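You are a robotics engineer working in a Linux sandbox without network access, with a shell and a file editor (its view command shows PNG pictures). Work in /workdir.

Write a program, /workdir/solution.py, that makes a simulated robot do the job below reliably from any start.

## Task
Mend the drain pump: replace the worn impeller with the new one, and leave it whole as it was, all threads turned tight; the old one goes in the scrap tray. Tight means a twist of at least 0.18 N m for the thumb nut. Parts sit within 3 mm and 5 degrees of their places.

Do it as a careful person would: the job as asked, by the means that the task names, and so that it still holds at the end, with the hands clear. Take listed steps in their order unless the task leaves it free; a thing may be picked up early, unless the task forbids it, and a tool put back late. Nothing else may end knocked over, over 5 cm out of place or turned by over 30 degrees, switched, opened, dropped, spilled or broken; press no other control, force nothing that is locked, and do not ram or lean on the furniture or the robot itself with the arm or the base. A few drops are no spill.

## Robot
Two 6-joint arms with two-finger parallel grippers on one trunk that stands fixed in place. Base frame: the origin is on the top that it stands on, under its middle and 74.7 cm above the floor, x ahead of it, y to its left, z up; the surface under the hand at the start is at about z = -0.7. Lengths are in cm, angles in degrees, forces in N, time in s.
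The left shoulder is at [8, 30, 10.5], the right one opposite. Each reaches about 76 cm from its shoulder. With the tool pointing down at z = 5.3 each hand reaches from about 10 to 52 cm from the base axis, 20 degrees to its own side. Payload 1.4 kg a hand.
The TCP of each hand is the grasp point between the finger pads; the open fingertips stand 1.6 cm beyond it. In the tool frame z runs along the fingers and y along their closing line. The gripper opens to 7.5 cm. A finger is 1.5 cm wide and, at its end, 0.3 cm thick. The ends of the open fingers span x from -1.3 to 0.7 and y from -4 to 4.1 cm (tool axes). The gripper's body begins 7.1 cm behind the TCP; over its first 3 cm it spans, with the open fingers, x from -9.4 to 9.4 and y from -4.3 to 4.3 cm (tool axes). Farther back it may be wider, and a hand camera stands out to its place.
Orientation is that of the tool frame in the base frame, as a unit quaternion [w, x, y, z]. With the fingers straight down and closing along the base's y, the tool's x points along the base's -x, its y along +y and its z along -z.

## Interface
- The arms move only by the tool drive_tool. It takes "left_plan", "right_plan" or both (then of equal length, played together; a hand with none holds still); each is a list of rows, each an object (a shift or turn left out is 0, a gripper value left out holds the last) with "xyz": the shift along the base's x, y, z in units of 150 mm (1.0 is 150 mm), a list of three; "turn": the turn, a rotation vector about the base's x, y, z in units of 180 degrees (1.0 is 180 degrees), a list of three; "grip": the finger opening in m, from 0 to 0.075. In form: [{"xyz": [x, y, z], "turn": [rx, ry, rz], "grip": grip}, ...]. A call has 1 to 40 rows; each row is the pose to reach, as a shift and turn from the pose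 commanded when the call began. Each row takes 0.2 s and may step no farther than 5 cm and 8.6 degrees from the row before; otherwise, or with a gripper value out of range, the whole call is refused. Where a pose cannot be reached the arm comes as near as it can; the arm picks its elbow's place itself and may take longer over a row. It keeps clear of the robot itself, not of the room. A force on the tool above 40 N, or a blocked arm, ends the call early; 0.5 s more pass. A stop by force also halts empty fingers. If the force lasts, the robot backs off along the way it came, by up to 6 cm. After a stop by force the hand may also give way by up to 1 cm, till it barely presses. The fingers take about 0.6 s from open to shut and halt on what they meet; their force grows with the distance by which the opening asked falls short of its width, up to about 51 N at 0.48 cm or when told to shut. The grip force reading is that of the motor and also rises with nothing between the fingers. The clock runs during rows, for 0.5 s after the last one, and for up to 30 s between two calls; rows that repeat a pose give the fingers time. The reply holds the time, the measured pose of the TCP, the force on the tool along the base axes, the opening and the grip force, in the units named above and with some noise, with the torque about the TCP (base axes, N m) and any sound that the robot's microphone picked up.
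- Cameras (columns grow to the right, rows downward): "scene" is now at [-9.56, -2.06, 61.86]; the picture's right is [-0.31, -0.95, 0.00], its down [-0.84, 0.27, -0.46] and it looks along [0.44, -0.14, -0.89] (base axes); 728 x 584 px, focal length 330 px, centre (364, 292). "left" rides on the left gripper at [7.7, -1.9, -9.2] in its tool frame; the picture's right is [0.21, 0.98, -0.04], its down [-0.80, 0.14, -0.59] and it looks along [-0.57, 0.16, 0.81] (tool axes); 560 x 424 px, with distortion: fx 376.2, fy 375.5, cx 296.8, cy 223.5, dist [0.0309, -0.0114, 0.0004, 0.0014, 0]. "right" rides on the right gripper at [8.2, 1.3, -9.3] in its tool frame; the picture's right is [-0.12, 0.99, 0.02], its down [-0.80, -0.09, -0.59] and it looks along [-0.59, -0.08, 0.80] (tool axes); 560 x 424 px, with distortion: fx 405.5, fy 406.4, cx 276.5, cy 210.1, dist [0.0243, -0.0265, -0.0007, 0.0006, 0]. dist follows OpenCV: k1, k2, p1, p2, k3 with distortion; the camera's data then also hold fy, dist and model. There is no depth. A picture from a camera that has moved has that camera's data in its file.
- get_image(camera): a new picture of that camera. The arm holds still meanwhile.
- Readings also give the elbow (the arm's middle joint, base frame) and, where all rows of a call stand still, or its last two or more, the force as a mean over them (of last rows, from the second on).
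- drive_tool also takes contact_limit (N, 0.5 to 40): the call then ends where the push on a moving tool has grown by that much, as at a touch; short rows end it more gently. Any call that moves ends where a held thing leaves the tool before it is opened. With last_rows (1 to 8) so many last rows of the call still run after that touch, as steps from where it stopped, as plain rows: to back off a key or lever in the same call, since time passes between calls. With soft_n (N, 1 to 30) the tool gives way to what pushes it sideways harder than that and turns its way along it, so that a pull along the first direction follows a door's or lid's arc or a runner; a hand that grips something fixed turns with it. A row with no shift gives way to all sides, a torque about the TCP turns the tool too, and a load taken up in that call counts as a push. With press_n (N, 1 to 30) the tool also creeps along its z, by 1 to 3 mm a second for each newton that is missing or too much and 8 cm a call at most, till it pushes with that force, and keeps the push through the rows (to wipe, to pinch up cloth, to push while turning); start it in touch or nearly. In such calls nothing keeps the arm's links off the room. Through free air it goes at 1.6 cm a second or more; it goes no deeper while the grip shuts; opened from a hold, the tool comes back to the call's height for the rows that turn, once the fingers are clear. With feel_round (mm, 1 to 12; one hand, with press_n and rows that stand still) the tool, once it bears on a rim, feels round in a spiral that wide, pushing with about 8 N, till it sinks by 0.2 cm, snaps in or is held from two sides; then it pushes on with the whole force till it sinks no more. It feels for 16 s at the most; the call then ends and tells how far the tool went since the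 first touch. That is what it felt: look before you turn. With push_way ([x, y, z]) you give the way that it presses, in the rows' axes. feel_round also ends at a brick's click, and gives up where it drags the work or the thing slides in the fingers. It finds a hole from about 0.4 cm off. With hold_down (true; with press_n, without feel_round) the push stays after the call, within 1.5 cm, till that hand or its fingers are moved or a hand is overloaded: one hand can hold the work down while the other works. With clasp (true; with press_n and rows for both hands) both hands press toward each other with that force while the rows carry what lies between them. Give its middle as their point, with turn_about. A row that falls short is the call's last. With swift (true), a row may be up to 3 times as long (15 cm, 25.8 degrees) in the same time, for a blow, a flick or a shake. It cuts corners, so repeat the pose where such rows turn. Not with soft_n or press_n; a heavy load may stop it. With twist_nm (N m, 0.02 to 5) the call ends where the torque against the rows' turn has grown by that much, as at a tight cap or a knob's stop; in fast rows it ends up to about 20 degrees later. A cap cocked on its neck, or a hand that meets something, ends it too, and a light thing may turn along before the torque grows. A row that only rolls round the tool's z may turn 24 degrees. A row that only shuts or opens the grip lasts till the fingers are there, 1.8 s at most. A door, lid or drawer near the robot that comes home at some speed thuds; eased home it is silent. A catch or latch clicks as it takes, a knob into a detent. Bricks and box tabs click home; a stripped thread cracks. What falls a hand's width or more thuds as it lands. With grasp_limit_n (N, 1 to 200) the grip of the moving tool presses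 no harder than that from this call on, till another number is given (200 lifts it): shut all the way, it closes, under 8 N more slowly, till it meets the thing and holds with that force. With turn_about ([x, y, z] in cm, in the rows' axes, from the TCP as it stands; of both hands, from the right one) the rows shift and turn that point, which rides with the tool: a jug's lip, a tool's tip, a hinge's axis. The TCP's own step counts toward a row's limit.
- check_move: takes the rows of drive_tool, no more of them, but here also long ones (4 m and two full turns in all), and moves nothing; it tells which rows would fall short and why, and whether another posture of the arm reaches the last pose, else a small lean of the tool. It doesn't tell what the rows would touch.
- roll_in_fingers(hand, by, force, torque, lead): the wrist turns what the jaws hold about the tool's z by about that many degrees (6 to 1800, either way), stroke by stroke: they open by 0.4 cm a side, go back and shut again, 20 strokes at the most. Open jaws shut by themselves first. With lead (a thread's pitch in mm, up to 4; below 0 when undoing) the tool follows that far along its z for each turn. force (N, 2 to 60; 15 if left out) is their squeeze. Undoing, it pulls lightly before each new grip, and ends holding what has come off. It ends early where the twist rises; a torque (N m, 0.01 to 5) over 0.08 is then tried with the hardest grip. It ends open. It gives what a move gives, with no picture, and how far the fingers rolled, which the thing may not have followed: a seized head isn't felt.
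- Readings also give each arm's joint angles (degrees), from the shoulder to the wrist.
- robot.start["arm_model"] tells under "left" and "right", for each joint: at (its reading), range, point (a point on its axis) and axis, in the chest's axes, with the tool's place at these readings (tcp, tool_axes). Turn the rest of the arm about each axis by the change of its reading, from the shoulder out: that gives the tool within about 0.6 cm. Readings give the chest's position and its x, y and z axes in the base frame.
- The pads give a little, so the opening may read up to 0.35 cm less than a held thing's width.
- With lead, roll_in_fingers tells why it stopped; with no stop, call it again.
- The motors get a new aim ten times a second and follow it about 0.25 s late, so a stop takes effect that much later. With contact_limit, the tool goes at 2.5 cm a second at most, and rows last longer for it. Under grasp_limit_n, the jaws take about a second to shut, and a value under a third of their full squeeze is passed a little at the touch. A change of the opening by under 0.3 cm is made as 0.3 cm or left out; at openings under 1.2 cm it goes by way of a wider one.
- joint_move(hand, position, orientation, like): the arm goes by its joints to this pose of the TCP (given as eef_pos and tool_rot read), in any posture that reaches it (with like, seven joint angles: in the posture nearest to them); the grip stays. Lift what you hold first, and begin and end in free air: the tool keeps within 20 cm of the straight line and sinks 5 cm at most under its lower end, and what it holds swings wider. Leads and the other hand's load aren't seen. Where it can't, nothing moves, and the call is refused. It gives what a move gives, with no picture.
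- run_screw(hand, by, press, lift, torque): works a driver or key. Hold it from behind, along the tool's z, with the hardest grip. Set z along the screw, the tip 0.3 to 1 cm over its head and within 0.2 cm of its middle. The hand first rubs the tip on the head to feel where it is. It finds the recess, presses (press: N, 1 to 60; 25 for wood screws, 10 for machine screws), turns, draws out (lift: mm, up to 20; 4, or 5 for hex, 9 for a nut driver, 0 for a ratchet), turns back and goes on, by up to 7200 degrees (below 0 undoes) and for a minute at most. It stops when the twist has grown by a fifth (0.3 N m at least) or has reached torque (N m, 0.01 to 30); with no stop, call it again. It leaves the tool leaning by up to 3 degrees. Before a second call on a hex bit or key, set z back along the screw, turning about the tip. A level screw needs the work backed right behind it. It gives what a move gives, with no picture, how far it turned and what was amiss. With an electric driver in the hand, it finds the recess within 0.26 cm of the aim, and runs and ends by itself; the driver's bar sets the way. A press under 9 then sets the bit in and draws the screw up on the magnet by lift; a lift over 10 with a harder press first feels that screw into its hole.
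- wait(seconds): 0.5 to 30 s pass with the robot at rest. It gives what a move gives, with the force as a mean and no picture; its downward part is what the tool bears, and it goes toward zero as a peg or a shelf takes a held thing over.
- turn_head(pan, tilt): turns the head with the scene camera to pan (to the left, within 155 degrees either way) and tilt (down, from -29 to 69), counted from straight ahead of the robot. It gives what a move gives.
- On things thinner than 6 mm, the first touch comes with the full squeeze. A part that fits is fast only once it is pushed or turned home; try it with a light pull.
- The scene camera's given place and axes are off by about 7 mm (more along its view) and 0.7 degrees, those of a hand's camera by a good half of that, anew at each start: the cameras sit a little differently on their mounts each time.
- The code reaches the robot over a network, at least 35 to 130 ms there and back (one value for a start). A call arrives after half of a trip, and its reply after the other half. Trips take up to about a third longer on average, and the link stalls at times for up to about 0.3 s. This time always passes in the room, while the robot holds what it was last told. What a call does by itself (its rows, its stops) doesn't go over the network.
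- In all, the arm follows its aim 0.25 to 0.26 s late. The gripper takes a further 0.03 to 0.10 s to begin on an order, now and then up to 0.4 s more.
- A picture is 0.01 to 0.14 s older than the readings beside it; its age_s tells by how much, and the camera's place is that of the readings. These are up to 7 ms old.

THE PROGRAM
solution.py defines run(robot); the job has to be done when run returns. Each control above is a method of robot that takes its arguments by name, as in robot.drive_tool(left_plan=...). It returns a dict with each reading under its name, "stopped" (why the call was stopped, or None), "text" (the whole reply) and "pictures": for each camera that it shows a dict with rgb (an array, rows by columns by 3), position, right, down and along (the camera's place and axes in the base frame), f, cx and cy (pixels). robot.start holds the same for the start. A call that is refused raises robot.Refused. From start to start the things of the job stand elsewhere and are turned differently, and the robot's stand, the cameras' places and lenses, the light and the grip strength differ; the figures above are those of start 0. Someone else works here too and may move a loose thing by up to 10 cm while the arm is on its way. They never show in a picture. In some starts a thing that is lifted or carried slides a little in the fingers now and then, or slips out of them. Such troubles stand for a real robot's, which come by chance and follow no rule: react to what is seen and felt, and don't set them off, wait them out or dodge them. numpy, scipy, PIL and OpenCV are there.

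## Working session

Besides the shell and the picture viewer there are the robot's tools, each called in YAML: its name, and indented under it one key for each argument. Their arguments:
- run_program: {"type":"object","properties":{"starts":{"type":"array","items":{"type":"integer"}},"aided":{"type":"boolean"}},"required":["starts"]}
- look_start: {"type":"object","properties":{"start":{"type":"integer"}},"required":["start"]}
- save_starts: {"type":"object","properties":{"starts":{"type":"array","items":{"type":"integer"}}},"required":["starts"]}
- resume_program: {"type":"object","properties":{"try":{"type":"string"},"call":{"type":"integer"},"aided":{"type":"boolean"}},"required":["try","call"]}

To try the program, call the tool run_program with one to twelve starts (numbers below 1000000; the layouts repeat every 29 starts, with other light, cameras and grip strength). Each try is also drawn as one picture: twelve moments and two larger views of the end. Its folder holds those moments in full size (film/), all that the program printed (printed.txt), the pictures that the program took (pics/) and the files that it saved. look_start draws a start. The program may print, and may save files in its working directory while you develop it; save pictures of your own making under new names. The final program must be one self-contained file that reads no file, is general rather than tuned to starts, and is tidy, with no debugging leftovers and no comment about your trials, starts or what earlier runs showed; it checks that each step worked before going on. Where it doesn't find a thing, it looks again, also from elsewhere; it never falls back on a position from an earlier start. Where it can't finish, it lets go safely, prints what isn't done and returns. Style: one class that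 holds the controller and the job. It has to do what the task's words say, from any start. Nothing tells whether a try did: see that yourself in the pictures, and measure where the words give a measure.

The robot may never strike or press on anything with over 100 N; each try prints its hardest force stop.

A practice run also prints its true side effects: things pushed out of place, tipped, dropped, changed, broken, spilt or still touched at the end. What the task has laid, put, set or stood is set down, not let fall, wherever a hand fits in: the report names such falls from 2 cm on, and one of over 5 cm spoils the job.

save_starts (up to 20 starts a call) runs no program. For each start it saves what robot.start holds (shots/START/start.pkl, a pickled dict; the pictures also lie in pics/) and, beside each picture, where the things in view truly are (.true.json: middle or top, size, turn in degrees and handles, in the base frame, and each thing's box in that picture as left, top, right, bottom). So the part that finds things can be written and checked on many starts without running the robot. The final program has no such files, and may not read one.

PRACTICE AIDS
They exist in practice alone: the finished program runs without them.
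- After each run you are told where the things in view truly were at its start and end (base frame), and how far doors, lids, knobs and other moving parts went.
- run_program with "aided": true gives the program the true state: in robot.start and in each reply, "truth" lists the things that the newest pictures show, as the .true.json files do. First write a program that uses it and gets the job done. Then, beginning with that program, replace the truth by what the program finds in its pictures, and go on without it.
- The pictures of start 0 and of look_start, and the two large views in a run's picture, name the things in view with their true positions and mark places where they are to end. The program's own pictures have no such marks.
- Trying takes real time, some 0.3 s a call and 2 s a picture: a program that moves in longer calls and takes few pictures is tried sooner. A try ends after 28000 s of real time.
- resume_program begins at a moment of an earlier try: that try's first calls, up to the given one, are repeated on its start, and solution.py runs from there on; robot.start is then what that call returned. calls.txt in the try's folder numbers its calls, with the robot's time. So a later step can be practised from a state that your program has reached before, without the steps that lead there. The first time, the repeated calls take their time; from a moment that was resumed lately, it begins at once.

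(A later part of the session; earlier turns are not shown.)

```bash
cd /workdir && sed -n 831,1220p src/c_job.py
```

```text
        """A grasp from any side, by which the part can be set down as upright as may be."""
        options, worth = [(None, 0)], [-np.inf]
        for span, grasps, bites in random_grasps(part, self.random):
            tools, others = part.pose @ grasps, self.obstacles(part)
            fine = self.room(tools, span + 0.3, [part, self.table]) > 0.1
            way = [tools, tools @ up(-2), tools @ up(-4), up(part.free) @ tools]
            rooms = np.min([self.room(tools[fine], max(span - 0.6, 0), others),
                            *(self.room(poses[fine], span + OPENING, others) for poses in way)], axis=0)
            merits = 2 * np.minimum(rooms, 0.5) + np.minimum(bites[fine], 0.6) - 6 * self.blind(tools[fine])
            for grasp, merit in zip(grasps[fine][rooms > -0.2], merits[rooms > -0.2]):
                options.append((grasp, span))
                worth.append(merit - 0.1 * (norm(place(grasp)) + span) - 0.3 * tilt(grasp @ DOWN)
                             - 2 * tilt(resting(part, grasp, span)))
        grasp, part.span = self.choose(options, np.array(worth), part)
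        self.note("odd", part.name, part.span, place(grasp), tilt(grasp @ DOWN) / DEG, tilt(part.pose @ grasp @ DOWN) / DEG, np.isfinite(worth).sum())  #D
        return grasp

    def reach_into_pump(self, part):
        """Bring the open fingers round a part that sits on the pump."""
        grasps = self.grasps(part)
        grasp = self.choose(grasps, self.rate_at_pump(part.pose @ grasps, part), part)
        self.travel(self.leaned(up(part.free) @ part.pose @ grasp), self.opening(part))
        if not self.take_bearings(self.look()):
            raise RuntimeError(f"the pump doesn't look as it should at the {part.name}")
        self.glide(part.pose @ grasp)
        self.settle(part.pose @ grasp)
        self.take_bearings(self.look())

    def reach_for(self, part):
        """Bring the open fingers round a loose part, following it if it is moved.

        Tells whether the grasp is a square one, by which the part can be fitted.
        """
        grasps = self.grasps(part)
        later = self.rate_at_pump(self.seat(part) @ grasps, part) if part.fold == 1 else 0
        for attempt in range(6):
            if part.pose is None:
                part.where = "fallen" if attempt > 1 else part.where
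                self.find(part)
            part.span = part.width * self.scale
            worth, yaw = self.rate(part.pose @ grasps, part) + later, heading(part.pose)
            square = part.where != "fallen" and np.isfinite(worth.max())
            grasp = grasps[worth.argmax()] if square else self.odd_grasp(part)
            self.travel(self.leaned(part.pose @ grasp @ up(-4)), self.opening(part))
            if self.follow(part) > 1:
                continue
            if square and part is not self.bar:
                grasp = spin(Z, yaw - heading(part.pose)) @ grasp
            self.glide(part.pose @ grasp @ up(-1.8))
            self.glide(part.pose @ grasp)
            self.settle(part.pose @ grasp)
            if self.follow(part) < 0.3:
                return square
            self.glide(self.leaned(self.aim() @ up(-4)))
        raise RuntimeError(f"the {part.name} is not where it was seen")

    def follow(self, thing):
        """Look at a loose thing from the hand; tells how far it is from where it was thought."""
        view, before, fits = self.look(), thing.pose, []
        if thing.where == "fallen":
            motion, match = self.fit([view], [thing], before, leeway(0.2, 0.5), 6)
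            fits.append((motion @ before, match + 0.1))
        else:
            yaws = np.arange(0, 90, 15) * DEG if thing.fold == 4 else [0]
            for yaw, slide in product(yaws, np.linspace(-2, 2, 9) if thing is self.bar else [0]):
                thing.pose = before @ spin(Z, yaw) @ shift(slide * X)
                fits.append(self.fit_lying(view, thing))
        thing.last_seen = before
        thing.pose, match = max(fits, key=lambda fit: fit[1])
        self.note("follow", thing.name, match, place(thing.pose) - place(before), _cmp(thing.name, thing.pose, thing.solids))  #D
        if not self.shows(view, thing, match):
            thing.pose = None
            if thing.where == "fallen" or not self.seek(view, thing):
                return np.inf
            self.keep_ends(thing)
        if thing is self.housing:
            self.face_outlet(view)
        change = inv(before) @ thing.pose
        return norm(place(change)) + 2 * abs(heading(change)) * (thing.fold == 1)

    def close_on(self, part):
        self.grip(0)
        if abs(self.read("finger_gap") - part.span) > 0.25 + 0.12 * part.span:
            raise RuntimeError(f"the fingers didn't close on the {part.name}")

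    def take(self, part):
        """Take a part off the pump or from where it lies; tells whether the grasp is square."""
        part.span, square = part.width * self.scale, True
        if part.where == "pump":
            self.reach_into_pump(part)
            if part.name == "thumb nut":
                self.unscrew(part)
        else:
            square = self.reach_for(part)
        part.hold = inv(self.tool()) @ part.pose
        self.close_on(part)
        if square:
            part.hold = shift(-Y * carry(part.hold, [part.tips * Z])[0]) @ part.hold
        if square and part is self.bar:
            part.hold = spin(Z, -np.arctan(part.hold[1, 0] / part.hold[0, 0])) @ part.hold
        self.held, part.where = part, "hand"
        part.least_gap = (0.87 if square else 0.4) * self.read("finger_gap")
        self.rise(part.free, 0.4)
        self.check_hold(self.look())
        return square

    # ------------------------------------------------------------ the nuts

    def stroke(self, nut):
        """The hand's poses, counter-clockwise, over the widest turn that it can give a nut."""
        angles = np.arange(0, 720, 4) * DEG
        poses = self.seat(nut) @ spin(Z, angles) @ self.grasps(nut)[0]
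        free = self.room(poses, self.opening(nut) - 0.5, self.things(nut, self.leaflet)) > 0
        free &= self.room(poses, 0, self.obstacles(*self.assembly())) > 0.7
        free &= self.in_reach(poses, 5 * DEG)
        runs = np.flatnonzero(np.diff(np.r_[0, free, 0])).reshape(-1, 2)
        first, last = max(runs, key=np.ptp, default=(0, 0))
        if last - first < 8:
            raise RuntimeError("there is no room to turn the thumb nut")
        return poses[first:last]

    def swing(self, poses, gap=None, **options):
        """Run along a stroke from where the hand is to its end."""
        here = np.argmin(norm(rotation(poses @ inv(self.aim())), axis=1))
        return self.drive([self.aim(), *poses[here:][::-5][::-1]], gap, swift=True, **options)

    def unscrew(self, nut):
        """Turn a nut back till a light pull lifts it."""
        stroke, turns = self.stroke(nut), 0
        self.note("stroke", 4 * len(stroke))  #D
        while turns < 2 * THREAD / PITCH:
            poses = up(min(turns * PITCH, THREAD)) @ stroke
            self.swing(poses[::-1], self.opening(nut) - 0.5)
            self.close_on(nut)
            self.swing(poses)
            turns += (len(stroke) - 1) / 90
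            if turns * PITCH > THREAD + 0.02:
                before = self.tool()[2, 3]
                self.rise(0.9, 0.3)
                self.note("pull", turns, self.tool()[2, 3] - before)  #D
                if self.tool()[2, 3] - before > 0.4:
                    nut.pose = self.tool() @ inv(self.grasps(nut)[0])
                    return
                self.rise(-0.9)
        raise RuntimeError("the thumb nut doesn't come off")

    def screw_tight(self, nut):
        """Run a nut down its stud till it resists, then tighten it."""
        stroke, turns, snug = self.stroke(nut), 0, False
        self.held, nut.where = None, "pump"
        while turns < 2 * THREAD / PITCH:
            nut.pose = up(max(THREAD - turns * PITCH, 0)) @ self.seat(nut)
            poses = nut.pose @ inv(self.seat(nut)) @ stroke
            self.swing(poses, self.opening(nut) - 0.5)
            self.close_on(nut)
            if snug and self.tighten(poses[::-1][:35]):
                return
            snug = self.swing(poses[::-1], twist_nm=0.2) or self.read("wrist_torque")[2] > 0.18
            turns += (len(stroke) - 1) / 90
            self.note("run", turns, bool(snug), self.read("wrist_torque")[2])  #D
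        raise RuntimeError("the thumb nut doesn't get tight")

    def tighten(self, poses):
        """Turn a gripped nut on in small steps; tells whether the twist got well over TIGHT."""
        twists = [0]
        for pose in poses:
            self.drive([pose] * 3)
            twists.append(self.read("wrist_torque")[2])
            if np.mean(twists[-2:]) >= 2.2 * TIGHT:
                break
        self.note("tight", twists[-4:], len(twists))  #D
        return np.sort(twists)[-2:].mean() >= 1.8 * TIGHT

    # ------------------------------------------------------------ putting a part

    def free_poses(self, part):
        """Poses of the held part on the bare top that the arm can give it."""
        space = cv2.distanceTransform(self.bare.astype(np.uint8), cv2.DIST_L2, 3) / 2
        spots = self.on_table(self.cells[::3, ::3][space[::3, ::3] > 2])
        vacant = clearance(np.c_[spots, np.ones(len(spots))][:, None], self.things()) > 0
        spots = spots[vacant & (self.inside_rim(spots) > 10)]
        poses = (shift(spots)[:, None] @ spin(Z, np.arange(0, 360, 20) * DEG)).reshape(-1, 4, 4)
        poses = poses @ resting(part, inv(part.hold), part.span)
        poses = poses[self.in_reach(up(5) @ poses @ inv(part.hold), 12 * DEG)]
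        outline = carry(poses, part_balls(part)[:, :3])[..., :2]
        return poses[lookup(space, 2 * (outline - self.cells[0, 0])[..., ::-1]).min(1) > 0.7]

    def lay_down(self, part):
        """Set the held part on a free piece of the top, in easy reach."""
        self.map_table(self.overview())
        poses = self.random.permutation(self.free_poses(part))[:1500]
        tools = poses @ inv(part.hold)
        room = self.room(tools, self.opening(part), self.obstacles(), part)
        reach = norm(place(poses) - BASES[self.arm.side], axis=1)
        worth = (np.minimum(room, 2.5) - 0.04 * norm(place(poses) - place(self.pump.pose), axis=1)
                 - 0.3 * abs(self.joints(tools)[:, 5]) - 0.15 * np.maximum(abs(reach - 28) - 7, 0))
        askew = tilt(part.hold @ DOWN) > 10 * DEG
        shunned = [thing for thing in self.obstacles() if askew or thing is self.new]
        worth += 0.3 * np.minimum(clearance(carry_balls(poses, part_balls(part)), shunned), 6)
        worth -= 6 * self.blind(tools)
        if not (room > 0.8).any():
            raise RuntimeError(f"there is no free place for the {part.name}")
        best = np.where(room > 0.8, worth, -np.inf).argmax()
        self.note("spot", part.name, len(poses), place(poses[best])[:2], room[best], reach[best], tilt(poses[best]) / DEG, tilt(tools[best] @ DOWN) / DEG)  #D
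        self.set_down(part, poses[best], "table")

    def scrap(self, part):
        """Set the held part in the scrap tray."""
        for _ in range(5):
            if self.tray.pose is None:
                self.find(self.tray)
            upright = np.array([self.tray.pose @ shift((x, 0, TRAY_FLOOR)) @ spin(Z, yaw * DEG) @ inv(part.hold)
                                for x in (-2, 0, 2) for yaw in range(0, 360, 15)])
            tools = up(-5) @ self.leaned(up(5) @ upright)
            worth = (np.minimum(self.room(tools, self.opening(part), self.obstacles(), part), 2)
                     - 2 * tilt(tools @ DOWN) - 0.3 * abs(self.joints(tools)[:, 5]))
            goal = inv(self.tray.pose) @ tools[worth.argmax()]
            self.travel(up(5) @ self.tray.pose @ goal)
            if self.follow(self.tray) < 1:
                self.set_down(part, self.tray.pose @ goal @ part.hold, "tray")
                return
        raise RuntimeError("the scrap tray is not where it was seen")

    def set_down(self, part, pose, where):
        self.travel(up(3) @ pose @ inv(part.hold))
        self.check_hold(self.look())
        way = place(pose) - place(part.pose)
        lowest = carry(part.pose, part_balls(part)[:, :3])[:, 2].min()
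        way[2] = self.table.pose[2, 3] + TRAY_FLOOR * (where == "tray") + 0.5 - lowest
        self.glide(shift(way) @ self.aim(), 0.7)
        self.touch_down(2.5)
        part.pose = self.tool() @ part.hold
        self.note("down", part.name, place(part.pose), self.table.pose[2, 3])  #D
        self.let_go(part, where)
        pose = part.pose
        if tilt(pose) > 40 * DEG or self.follow(part) > 2:
            part.pose = pose
            self.miss(part)
            raise RuntimeError(f"the {part.name} doesn't lie as it was set down")

    def let_go(self, part, where):
        """Take the push off a part that rests, open the fingers and draw them up."""
        self.held, part.where = None, where
        self.rise(max(self.tool()[2, 3] - self.aim()[2, 3], 0))
        self.grip(self.opening(part))
        self.rise(part.free)

    def sight_in(self, part):
        """Measure where the held part and the pump are, both in one picture."""
        view = self.look()
        if not (self.check_hold(view) and self.take_bearings(view)):
            raise RuntimeError(f"the {part.name} can't be made out over the pump")

    def line_up(self, part, goal):
        """Hold a part exactly over its seat."""
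        for _ in range(3):
            self.glide(goal @ inv(part.hold))
            self.settle(goal @ inv(part.hold), 0.1, place(part.hold))
            self.sight_in(part)
            error = inv(goal) @ self.tool() @ part.hold
            self.note("line up", part.name, place(error), rotation(error) / DEG)  #D
            if norm(place(error)[:2]) < 0.13 and tilt(error) < 2.5 * DEG:
                return

    def ease_down(self, part, seat, start, end, radius):
        """Lower the held part over its seat, circling; tells the height that it got to."""
        rows = np.arange(1, 300 * radius ** 2 + 4)
        share = rows / len(rows)
        size = radius * np.minimum(np.minimum(0.3 + share, 1), (len(rows) - rows) / 2)
        offsets = np.c_[size * np.cos(rows), size * np.sin(rows), start + (end - start) * share ** 0.7]
        twist = size / STUD * np.sin(rows / 2.3) * (part is self.bar)
        self.drive(seat @ shift(offsets) @ spin(Z, twist) @ inv(part.hold))
        error = inv(seat) @ self.tool() @ part.hold
        self.note("ease", part.name, end, radius, place(error), self.read("ft_force"))  #D
        return error[2, 3]

    def slide_on(self, part, seat, rest):
        """Slide the held part down till it rests; where it catches, line it up anew."""
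        height, radii = part.entry * self.scale, [0.12, 0.2, 0.28, 0.2, 0.35, 0.28, 0.35]
        while radii:
            self.line_up(part, seat @ up(height + 0.3))
            aim, radius = height + 0.15, radii.pop(0)
            while True:
                start, aim = aim, max(aim - 0.8, rest - 0.5)
                height, radius = self.ease_down(part, seat, start, aim, radius), 0.12
                if aim <= rest - 0.5 and height < rest + 0.2:
                    return
                if height > max(aim + 0.35, rest + 0.2):
                    break
        raise RuntimeError(f"the {part.name} doesn't go on")

    def mount(self, part):
        """Fit the held part to its seat on the pump."""
        seats = self.seat(part) @ spin(Z, np.arange(part.fold) * 2 * np.pi / part.fold)
        seat = self.choose(seats, self.rate_at_pump(seats @ inv(part.hold), part), part)
        above = seat @ up(part.free * self.scale + 0.3)
        self.travel(self.leaned(above @ inv(part.hold)))
        self.sight_in(part)
        self.glide(self.leaned(above @ inv(part.hold)))
        self.slide_on(part, seat, {"thumb nut": THREAD, "shaft clip": 0.17}.get(part.name, 0))
        if part is self.clip:
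            self.press_home()
        if part.name == "thumb nut":
            self.screw_tight(part)
        part.pose = part.last_seen = self.seat(part)
        self.let_go(part, "pump")
        if not self.seated(self.look(), part):
            raise RuntimeError(f"the {part.name} doesn't sit in its place")

    def press_home(self):
        """Press the held clip down, harder and harder, till it snaps on."""
        for steps in range(1, 10):
            self.rise(-0.4, 0.2)
            self.note("press", steps, self.tool()[2, 3], self.read("ft_force"))  #D
            if "snap" in self.reading["text"]:
                return self.rise(0.4 * steps + 0.3)
            if self.read("ft_force")[2] > 32:
                break
        raise RuntimeError("the shaft clip doesn't snap on")

    # ------------------------------------------------------------ the whole job

    def back_off(self, part):
        """After a mishap, draw the hand clear of the work and empty it."""
        if not self.held:
            self.grip(self.opening(part))
        near_pump = norm((place(self.tool()) - place(self.pump.pose))[:2]) < 8
        floor = (self.seat(part) if near_pump else self.table.pose)[2, 3]
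        self.rise(max(floor + (part.free + part.tips + 2) * self.scale - self.aim()[2, 3], 0))
        if self.held:
            self.lay_down(part)

    def move(self, part, put):
        """Take a part and put it in its next place, afresh as often as something goes wrong."""
        for attempt in range(12):
            try:
                if attempt:
                    self.back_off(part)
                if part.pose is None:
                    self.find(part)
                elif put == self.lay_down and part.where == "table":
                    return
                else:
                    self.map_table(self.overview())
                if part.where == "tray":
                    return
                if self.take(part):
                    return put(part)
            except RuntimeError as mishap:
                print(f"Mishap: {mishap}.")
                self.note("MISHAP", mishap, [f.name for f in _tb.extract_tb(mishap.__traceback__)][1:], place(self.tool()))  #D
                in_doubt = ("fallen",) if part.name == "thumb nut" else ("fallen", "pump")
                if part.where in in_doubt and part.pose is not None:
                    self.miss(part)
        raise RuntimeError(f"the {part.name} could not be put in its place")

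    def withdraw(self):
        """Empty the hand, if need be onto what is below it, and draw it clear of the work."""
        for attempt in range(5):
            try:
                if self.held and attempt > 1:
                    self.touch_down(30)
                    self.let_go(self.held, "fallen")
                if self.part:
                    self.back_off(self.part)
                return self.travel(self.parked())
            except RuntimeError as mishap:
                print(f"Mishap: {mishap}.")

    def run(self):
        covers = [*self.nuts, self.bar, self.housing, self.clip]
        steps = [*((part, self.lay_down, "taken off") for part in covers),
                 (self.worn, self.scrap, "scrapped"),
                 *((part, self.mount, "fitted") for part in (self.new, *covers[::-1]))]
        try:
            self.survey()
            while steps:
                self.part, put, _ = steps[0]
                self.note("=== STEP", self.part.name, put.__name__)  #D
                self.move(self.part, put)
                steps.pop(0)
            print("The pump is mended.")
        except RuntimeError as failure:
            print(f"Stopped because {failure}. Not done:",
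                  ", ".join(f"{part.name} {deed}" for part, _, deed in steps))
        self.withdraw()


def run(robot):
    PumpRepair(robot).run()
```

```bash
cd /workdir && cat src/a_geo.py
```

```text
"""Mend the drain pump: take it apart, scrap the worn impeller, build it up with the new one.

Lengths are in cm, angles in radians, and poses are 4 x 4 matrices in the base frame.
The head camera gives the rough lie of things. The hand camera is calibrated on the
outline of the fingers and the arm on the pump; every part is then placed by fitting
the edges of a simple model of it to the hand camera's pictures.
"""
from contextlib import suppress
from itertools import combinations, product
from types import SimpleNamespace as Record

import cv2
import numpy as np
from numpy.linalg import inv, norm
from scipy.optimize import least_squares
from scipy.spatial.transform import Rotation

DEG = np.pi / 180
X, Y, Z = np.eye(3)
SAME = np.eye(4)
DOWN = np.diag([-1.0, 1, -1, 1])
HALF_TURN = np.diag([-1.0, -1, 1, 1])


# ---------------------------------------------------------------- poses

def shift(vector):
    """Translation; like the other pose helpers it also takes a stack of arguments."""
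    pose = np.tile(SAME, np.shape(vector)[:-1] + (1, 1))
    pose[..., :3, 3] = vector
    return pose


def turn(vector, about=(0, 0, 0)):
    """Rotation by a rotation vector about a point."""
    pose = shift(np.zeros(np.shape(vector)))
    matrix = Rotation.from_rotvec(np.array(vector, float).reshape(-1, 3)).as_matrix()
    pose[..., :3, :3] = matrix.reshape(pose[..., :3, :3].shape)
    return shift(about) @ pose @ shift(-np.array(about))


def spin(axis, angle):
    return turn(np.multiply.outer(angle, axis))


def up(height):
    return shift(np.multiply.outer(height, Z))


def place(pose):
    return pose[..., :3, 3]


def rotation(pose):
    return Rotation.from_matrix(pose[..., :3, :3]).as_rotvec()


def carry(pose, points):
    return np.asarray(points) @ np.swapaxes(pose[..., :3, :3], -1, -2) + pose[..., None, :3, 3]


def carry_edges(pose, edges):
    return np.c_[carry(pose, edges[:, :3]), edges[:, 3:] @ pose[:3, :3].T]


def tilt(pose):
    """Angle between the z axis of a pose and the vertical."""
    return np.arccos(np.clip(pose[..., 2, 2], -1, 1))


def heading(pose):
    return np.arctan2(pose[..., 1, 0], pose[..., 0, 0])


def line(start, end, step):
    """Poses from start (left out) to end, at most step apart."""
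    way, twist = place(end) - place(start), rotation(end @ inv(start))
    count = int(max(norm(way) / step, norm(twist) / (6 * DEG))) + 1
    share = np.arange(1, count + 1)[:, None] / count
    return shift(share * way) @ turn(share * twist, place(start)) @ start


# ---------------------------------------------------------------- the robot's build

BASES = {"left": (6, 30, 0), "right": (6, -30, 0)}
JOINT_AXES = (Z, Y, Y, Y, X, Z)
LINKS = np.array([(2, 0, 10.5), (0, 0, 26.4), (24.5, 0, 6), (0, 0, -7.4), (0, 0, 0),
                  (-4.4, 0, -16.63)])
JOINT_RANGES = np.array([(-145, -88, -66, -178, -88, -118), (145, 118, 85, -2, 88, 118)]) * DEG
# What the readings miss, as (usual value, spread): joint angles, shift and turn of the arm's base.
ARM_ERRORS = np.array([(0, 0.5), (1.1, 0.5), (0.4, 0.5), (0, 1.8), (0, 1.8), (0, 2), (0, 0.7), (0, 0.2),
                       (0, 0.15), (0, 0.2), (-1.3, 0.4)]).T * np.repeat((DEG, 1, DEG), (6, 3, 2))
FINGERTIP = 1.5
OPENING = 1.5
# The outline of a finger as its camera sees it: tool frame, y counted from the pad.
FINGER = np.array([(0.51, 2.34, -4.95), (0.52, 0.77, -1.21), (0.51, 0.29, 1.5), (0.51, 0.01, 1.5),
                   (-0.65, 0.01, 1.5), (-2.4, 0.04, -0.5), (-3.98, 0.16, -2.2), (-5.61, 0.27, -4)])


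def link_poses(side, joints):
    """Poses at the shoulder, the elbow, the three wrist joints and the TCP."""
    poses = [shift(BASES[side])]
    for index, (axis, link) in enumerate(zip(JOINT_AXES, LINKS)):
        poses.append(poses[-1] @ spin(axis, joints[..., index]) @ shift(link))
    return poses[1:-1] + [poses[-1] @ DOWN]


def tool_pose(side, joints):
    return link_poses(side, joints)[-1]


def base_error(errors):
    return shift(errors[6:9]) @ turn((*errors[9:11], 0))


def joint_angles(side, pose):
    """Inverse kinematics; a pose that is out of reach gives angles beyond their ranges."""
    wrist = shift(-np.array(BASES[side])) @ pose @ DOWN @ shift(-LINKS[5])
    swing = np.arctan2(wrist[..., 1, 3], wrist[..., 0, 3])
    wrist = spin(Z, -swing) @ wrist
    pitch = np.arctan2(wrist[..., 0, 2], wrist[..., 2, 2])
    out = wrist[..., 0, 3] - LINKS[3, 2] * np.sin(pitch) - LINKS[0, 0]
    high = wrist[..., 2, 3] - LINKS[3, 2] * np.cos(pitch) - LINKS[0, 2]
    upper, fore = norm(LINKS[1]), norm(LINKS[2])
    bend = np.arccos(np.clip((out ** 2 + high ** 2 - upper ** 2 - fore ** 2) / (2 * upper * fore), -1, 1))
    shoulder = np.arctan2(out, high) - np.arctan2(fore * np.sin(bend), upper + fore * np.cos(bend))
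    elbow = bend - np.arctan2(LINKS[2, 0], LINKS[2, 2])
    return np.stack([swing, shoulder, elbow, pitch - shoulder - elbow,
                     -np.arcsin(np.clip(wrist[..., 1, 2], -1, 1)),
                     np.arctan2(wrist[..., 1, 0], wrist[..., 1, 1])], -1)


def joint_path(side, stops):
    """Joint angles through the stops, half a row's step apart, with a rest at each stop."""
    path = [stops[:1]]
    for start, end in zip(stops, stops[1:]):
        poses = tool_pose(side, np.linspace(start, end, 9))
        longest = max(norm(np.diff(place(poses), axis=0), axis=1).max() / 1.9,
                      norm(rotation(poses[1:] @ inv(poses[:-1])), axis=1).max() / (3.9 * DEG))
        if longest > 1e-3:
            path += [np.linspace(start, end, int(8 * longest) + 2)[1:], [end]]
    return np.vstack(path)


def hand_balls(gap):
    """Balls (x, y, z, radius) in the tool frame that fill fingers, wrist and camera."""
    balls = [(8.8, 1.2, -10.3, 2.6), (8.8, -1.2, -10.3, 2.6), (4, 0, -12, 2),
             (-4.4, 0, -12, 4.2), (-4.4, 0, -16.6, 4.5)]
    balls += [(x, y, -8.4, 2) for x in (-7.8, -4.4, -1) for y in (-2.6, 2.6)]
    for height, sign in product((0.15, 0.8, 1.6, 2.7, 4, 5.5, 7), (1, -1)):
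        radius = np.interp(height, (0, 2.7, 6.5), (0.15, 0.39, 1.2))
        far = np.interp(height, (0, 5.5, 7), (-0.65, -5.6, -9))
        balls += [(x, sign * (gap / 2 + radius), FINGERTIP - height, radius)
                  for x in np.linspace(far + radius, 0.51 - radius, 3)]
    return np.array(balls)


def carry_balls(pose, balls):
    centres = carry(pose, balls[:, :3])
    return np.concatenate([centres, np.broadcast_to(balls[:, 3:], centres[..., :1].shape)], -1)


def arm_balls(poses):
    """Balls that fill the upper arm (the first six), the forearm and the wrist."""
    upper = np.array([(0, 0, 0, 4.2)] + [(0, 0, z, 3) for z in (4, 7, 10, 14, 18)])
    fore = np.array([(0, 0, 0, 5.5), (5, 0, 5, 5), (11, 0, 6, 3.8), (17, 0, 6, 3.8), (24.5, 0, 6, 5.5)])
    wrist = np.array([(0, 0, 1, 4.2), (6.5, 0, 0, 5.2)])
    return np.concatenate([carry_balls(poses[1] @ shift(-LINKS[1]), upper),
                           carry_balls(poses[2] @ shift(-LINKS[2]), fore),
                           carry_balls(poses[3], wrist)], -2)


# ---------------------------------------------------------------- the things' build

def box(xs, ys, zs, edges="top bottom side", pose=SAME):
    """A block; edges names those of its edges that show in a picture."""
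    low, high = np.sort([xs, ys, zs]).T
    return Record(round=False, pose=pose @ shift((low + high) / 2), edges=edges,
                  half=(high - low) / 2)


def drum(radius, zs, x=0, y=0, edges="top bottom side", pose=SAME):
    return Record(round=True, pose=pose @ shift((x, y, sum(zs) / 2)), edges=edges,
                  half=np.array([radius, radius, (zs[1] - zs[0]) / 2]))


def circle(radius, z, x=0, y=0):
    return drum(radius, (z, z), x, y, "top")


# The pump's frame: origin on the shaft at the top of the plate, x along the clamp bar,
# the outlet toward -y. A part's frame lies in the middle of its foot.
STUD = 5.127
PLATE = 1.8
TRAY_FLOOR = 0.4
SIGNS = (1, -1)
IMPELLER = [drum(2.17, (0.17, 0.37), edges="far top bottom"), drum(0.79, (0, 2.38), edges="top"),
            circle(0.32, 2.38), circle(0.32, 0), box((-2.1, 2.1), (-0.11, 0.11), (0.3, 1.27), "top"),
            box((-0.11, 0.11), (-2.1, 2.1), (0.3, 1.27), "top")]
SHAPES = {
    "base plate": [box((-7.79, 7.79), (-7.19, 7.19), (-PLATE, -0.07), "top"),
                   *(circle(0.39, -0.02, a * 6.91, b * 6.31) for a in SIGNS for b in SIGNS)],
    "pump": [box((-3.03, 3.03), (-2.32, 2.69), (0, 2.55)),
             box((-2.65, 2.65), (2, 5.51), (0, 2.7), "top"),
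             drum(3.72, (3.3, 3.92), edges="top"), drum(3.05, (3.9, 4.2), edges="top"),
             drum(0.29, (4.2, 7.24), edges="top side"),
             box((0.44, 3.12), (-5.71, -4.93), (0, 4.3)),
             *(box((x, x + 0.31), (-5.71, -4.93), (4.25, 5.86)) for x in (0.44, 2.81)),
             *(box((a * 3.3, a * 6.02), (-1.02, 1.02), (3.3, 3.7), "top") for a in SIGNS),
             *(drum(0.56, (3.7, 7), a * STUD, edges="side") for a in SIGNS),
             *(drum(0.28, (7, 9.18), a * STUD, edges="top side") for a in SIGNS)],
    "thumb nut": [drum(1.195, (0.56, 1.86)), drum(0.72, (0, 0.56)), circle(0.32, 1.86), circle(0.32, 0)],
    "clamp bar": [box((-6.49, 6.49), (-2.04, 2.04), (0, 0.49)), circle(1.56, 0.49),
                  *(circle(0.36, 0.49, a * STUD) for a in SIGNS),
                  *(box((-3.15, 3.15), (a * 1.82, a * 2.03), (0.4, 1.3), "top") for a in SIGNS)],
    "housing": [drum(3.41, (0, 3.03)), drum(1.49, (3, 6.05), edges="top side"), circle(1.07, 6.05),
                drum(1, (1, 6.5), 1.78, 1.47, "top side", spin(X, 90 * DEG))],
    "shaft clip": [drum(0.74, (0, 1.24)), circle(0.63, 1.38), circle(0.32, 0)],
    "worn impeller": IMPELLER,
    "new impeller": IMPELLER,
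    "scrap tray": [box((-6.5, 6.5), (-5, 5), (0, TRAY_FLOOR), ""),
                   *(box((-6.5, 6.5), (a * 4.7, a * 5), (0, 3), "top") for a in SIGNS),
                   *(box((a * 6.2, a * 6.5), (-5, 5), (0, 3), "top") for a in SIGNS)],
    "leaflet": [box((-21, 21), (0, 0.2), (0, 30.6), pose=spin(X, -30 * DEG)),
                box((-21, 21), (-0.7, 18.6), (0, 0.5), "")],
    "trunk": [drum(6, (-1, 2)), drum(4.6, (0, 5)), drum(2.4, (0, 36), pose=spin(Y, -15 * DEG)),
              *(drum(4.2, (0, 9), 6, a * 30) for a in SIGNS)],
    "foot plates": [box((1.6, 10.4), (a * 18.9, a * 41.1), (-1, 0), "top") for a in SIGNS],
}
NUT_ENDS = drum(0.52, (0, 1.86))
TABLE = box((-200, 200), (-200, 200), (-50, 0), "")


def sized(name, scale=1.0):
    """The solids of a thing at its size."""
    return [Record(round=solid.round, half=solid.half * scale, edges=solid.edges,
                   pose=shift(place(solid.pose) * (scale - 1)) @ solid.pose)
            for solid in SHAPES[name]]


def lumps(balls):
    """A thing made of a drum round each ball."""
    return Record(solids=[drum(radius, (z - radius, z + radius), x, y) for x, y, z, radius in balls],
                  pose=SAME, margin=1.5)


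def corners(solid):
    """Points whose hull is the solid, in its thing's frame."""
    angles = np.arange(12) * 30 * DEG
    rim = np.c_[np.cos(angles), np.sin(angles)] if solid.round else list(product(SIGNS, SIGNS))
    return carry(solid.pose, np.array([(x, y, z) for x, y in rim for z in SIGNS]) * solid.half)


def clearance(balls, things):
    """The least distance of each set of balls from the things; below 0 where they overlap."""
    least = np.full(balls.shape[:-2], np.inf)
    centres = balls[..., :3].reshape(-1, 3)
    for thing in things:
        for solid in thing.solids:
            x, y, z = np.abs(carry(inv(thing.pose @ solid.pose), centres)).T
            if solid.round:
                beyond = np.array([np.hypot(x, y) - solid.half[0], z - solid.half[2]])
            else:
                beyond = np.array([x, y, z]) - solid.half[:, None]
            distance = norm(np.maximum(beyond, 0), axis=0) + np.minimum(beyond.max(0), 0)
            distance = distance.reshape(balls.shape[:-1]) - balls[..., 3] - thing.margin
            least = np.minimum(least, distance.min(-1))
    return least


def hidden(points, eye, things):
    """Which points lie behind one of the things, seen from one eye or from an eye for each."""
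    behind = np.zeros(len(points), bool)
    for thing in things:
        for solid in thing.solids:
            half = solid.half - 0.03
            if half[2] < 0:
                continue
            frame = inv(thing.pose @ solid.pose)
            start = carry(frame, points)
            way = carry(frame, np.atleast_2d(eye)) - start + 1e-9
            near, far = np.sort([(-half - start) / way, (half - start) / way], axis=0)
            if solid.round:
                a, b = (way[:, :2] ** 2).sum(1), (start * way)[:, :2].sum(1)
                c = (start[:, :2] ** 2).sum(1) - half[0] ** 2
                root = np.sqrt(np.maximum(b * b - a * c, 0))
                near[:, :2], far[:, :2] = ((-b - root) / a)[:, None], ((root - b) / a)[:, None]
            behind |= np.maximum(near.max(1), 0) < np.minimum(far.min(1), 1)
    return behind


def edge_points(solid, eye, step):
    """Rows (point, direction) along a solid's edges as seen from eye, in its own frame."""
    a, b, c = solid.half
    levels = [z for name, z in (("top", c), ("bottom", -c)) if name in solid.edges]
    rows, straight = [np.zeros((0, 6))], []
    if solid.round:
        angle = np.linspace(0, 2 * np.pi, max(8, int(6.3 * a / step)), endpoint=False)
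        cos, sin, flat = np.cos(angle), np.sin(angle), 0 * angle
        rows += [np.c_[a * cos, a * sin, flat + z, -sin, cos, flat] for z in levels]
        if "far top" in solid.edges:
            rows[1] = rows[1][cos * eye[0] + sin * eye[1] < a]
        graze = np.arctan2(eye[1], eye[0]) + np.arccos(a / max(a, norm(eye[:2]))) * np.array(SIGNS)
        posts = list(zip(a * np.cos(graze), a * np.sin(graze)))
    else:
        posts = [(a, b), (-a, b), (-a, -b), (a, -b)]
        straight += [((*posts[k - 1], z), (*posts[k], z)) for k in range(4) for z in levels]
    if "side" in solid.edges:
        straight += [((*post, -c), (*post, c)) for post in posts]
    return np.vstack(rows + [along(*ends, step) for ends in straight])


def part_balls(part):
    """Small balls along the edges of a part, in its own frame."""
    points = np.vstack([carry(solid.pose, edge_points(solid, X, 1.2)[:, :3]) for solid in part.solids])
    return np.c_[points, np.full(len(points), 0.05)]


def inner_points(part, random):
    """Points spread through a part, most of them near its surface, in its own frame."""
    points = []
    for solid in part.solids:
        unit = np.cbrt(random.uniform(-1, 1, (int(12 * np.prod(solid.half) ** 0.4 + 0.99), 3)))
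        if solid.round:
            unit[:, :2] /= np.maximum(norm(unit[:, :2], axis=1, keepdims=True), 1)
        points.append(carry(solid.pose, 0.9 * unit * solid.half))
    return np.vstack(points)


def along(start, end, step):
    """Rows (point, direction) on a straight edge."""
    way = np.subtract(end, start)
    count = max(1, int(norm(way) / step))
    share = (np.arange(count)[:, None] + 0.7) / (count + 0.4)
    return np.c_[start + share * way, np.tile(way / norm(way), (count, 1))]


def random_grasps(part, random, count=4000):
    """For each way to pinch a solid of the part: its width, tool poses, and how deep they bite."""
    for solid, axis in product(part.solids, (1, 2)):
        span = 2 * solid.half[axis]
        thin = solid.half.min() < (0.05 if solid.round else 0.2)
        if thin or span > 5 or (solid.round and axis == 2):
            continue
        bites, sides, leans = random.uniform(size=(3, count))
        if solid.round:
            extent, sides = Z, spin(Z, 2 * np.pi * sides)
        else:
            extent, sides = 1 - SAME[axis, :3], spin(X, np.pi * (sides.round() + (axis - 1) / 2))
        spots = shift(random.uniform(-1, 1, (count, 3)) * extent * np.maximum(solid.half - 0.5, 0.1))
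        yield span, solid.pose @ spots @ sides @ spin(Y, 2 * np.pi * leans) @ up(bites - FINGERTIP), bites


def resting(part, grasp, span):
    """The most upright pose on the floor of its frame that a hand can give a part by a grasp."""
    axis = np.cross(Z, grasp[:3, 2]) + 1e-9
    poses = spin(axis / norm(axis), np.linspace(0, tilt(grasp @ DOWN), 40))
    outline = np.vstack([corners(solid) for solid in part.solids])
    poses = up(-carry(poses, outline)[..., 2].min(1)) @ poses
    balls = carry_balls(poses @ grasp, hand_balls(span + OPENING))
    clear = (balls[..., 2] - 1.3 * balls[..., 3]).min(1) > -0.1
    return next(iter(poses[clear & (tilt(poses @ grasp @ DOWN) < 80 * DEG)]), poses[-1])
```

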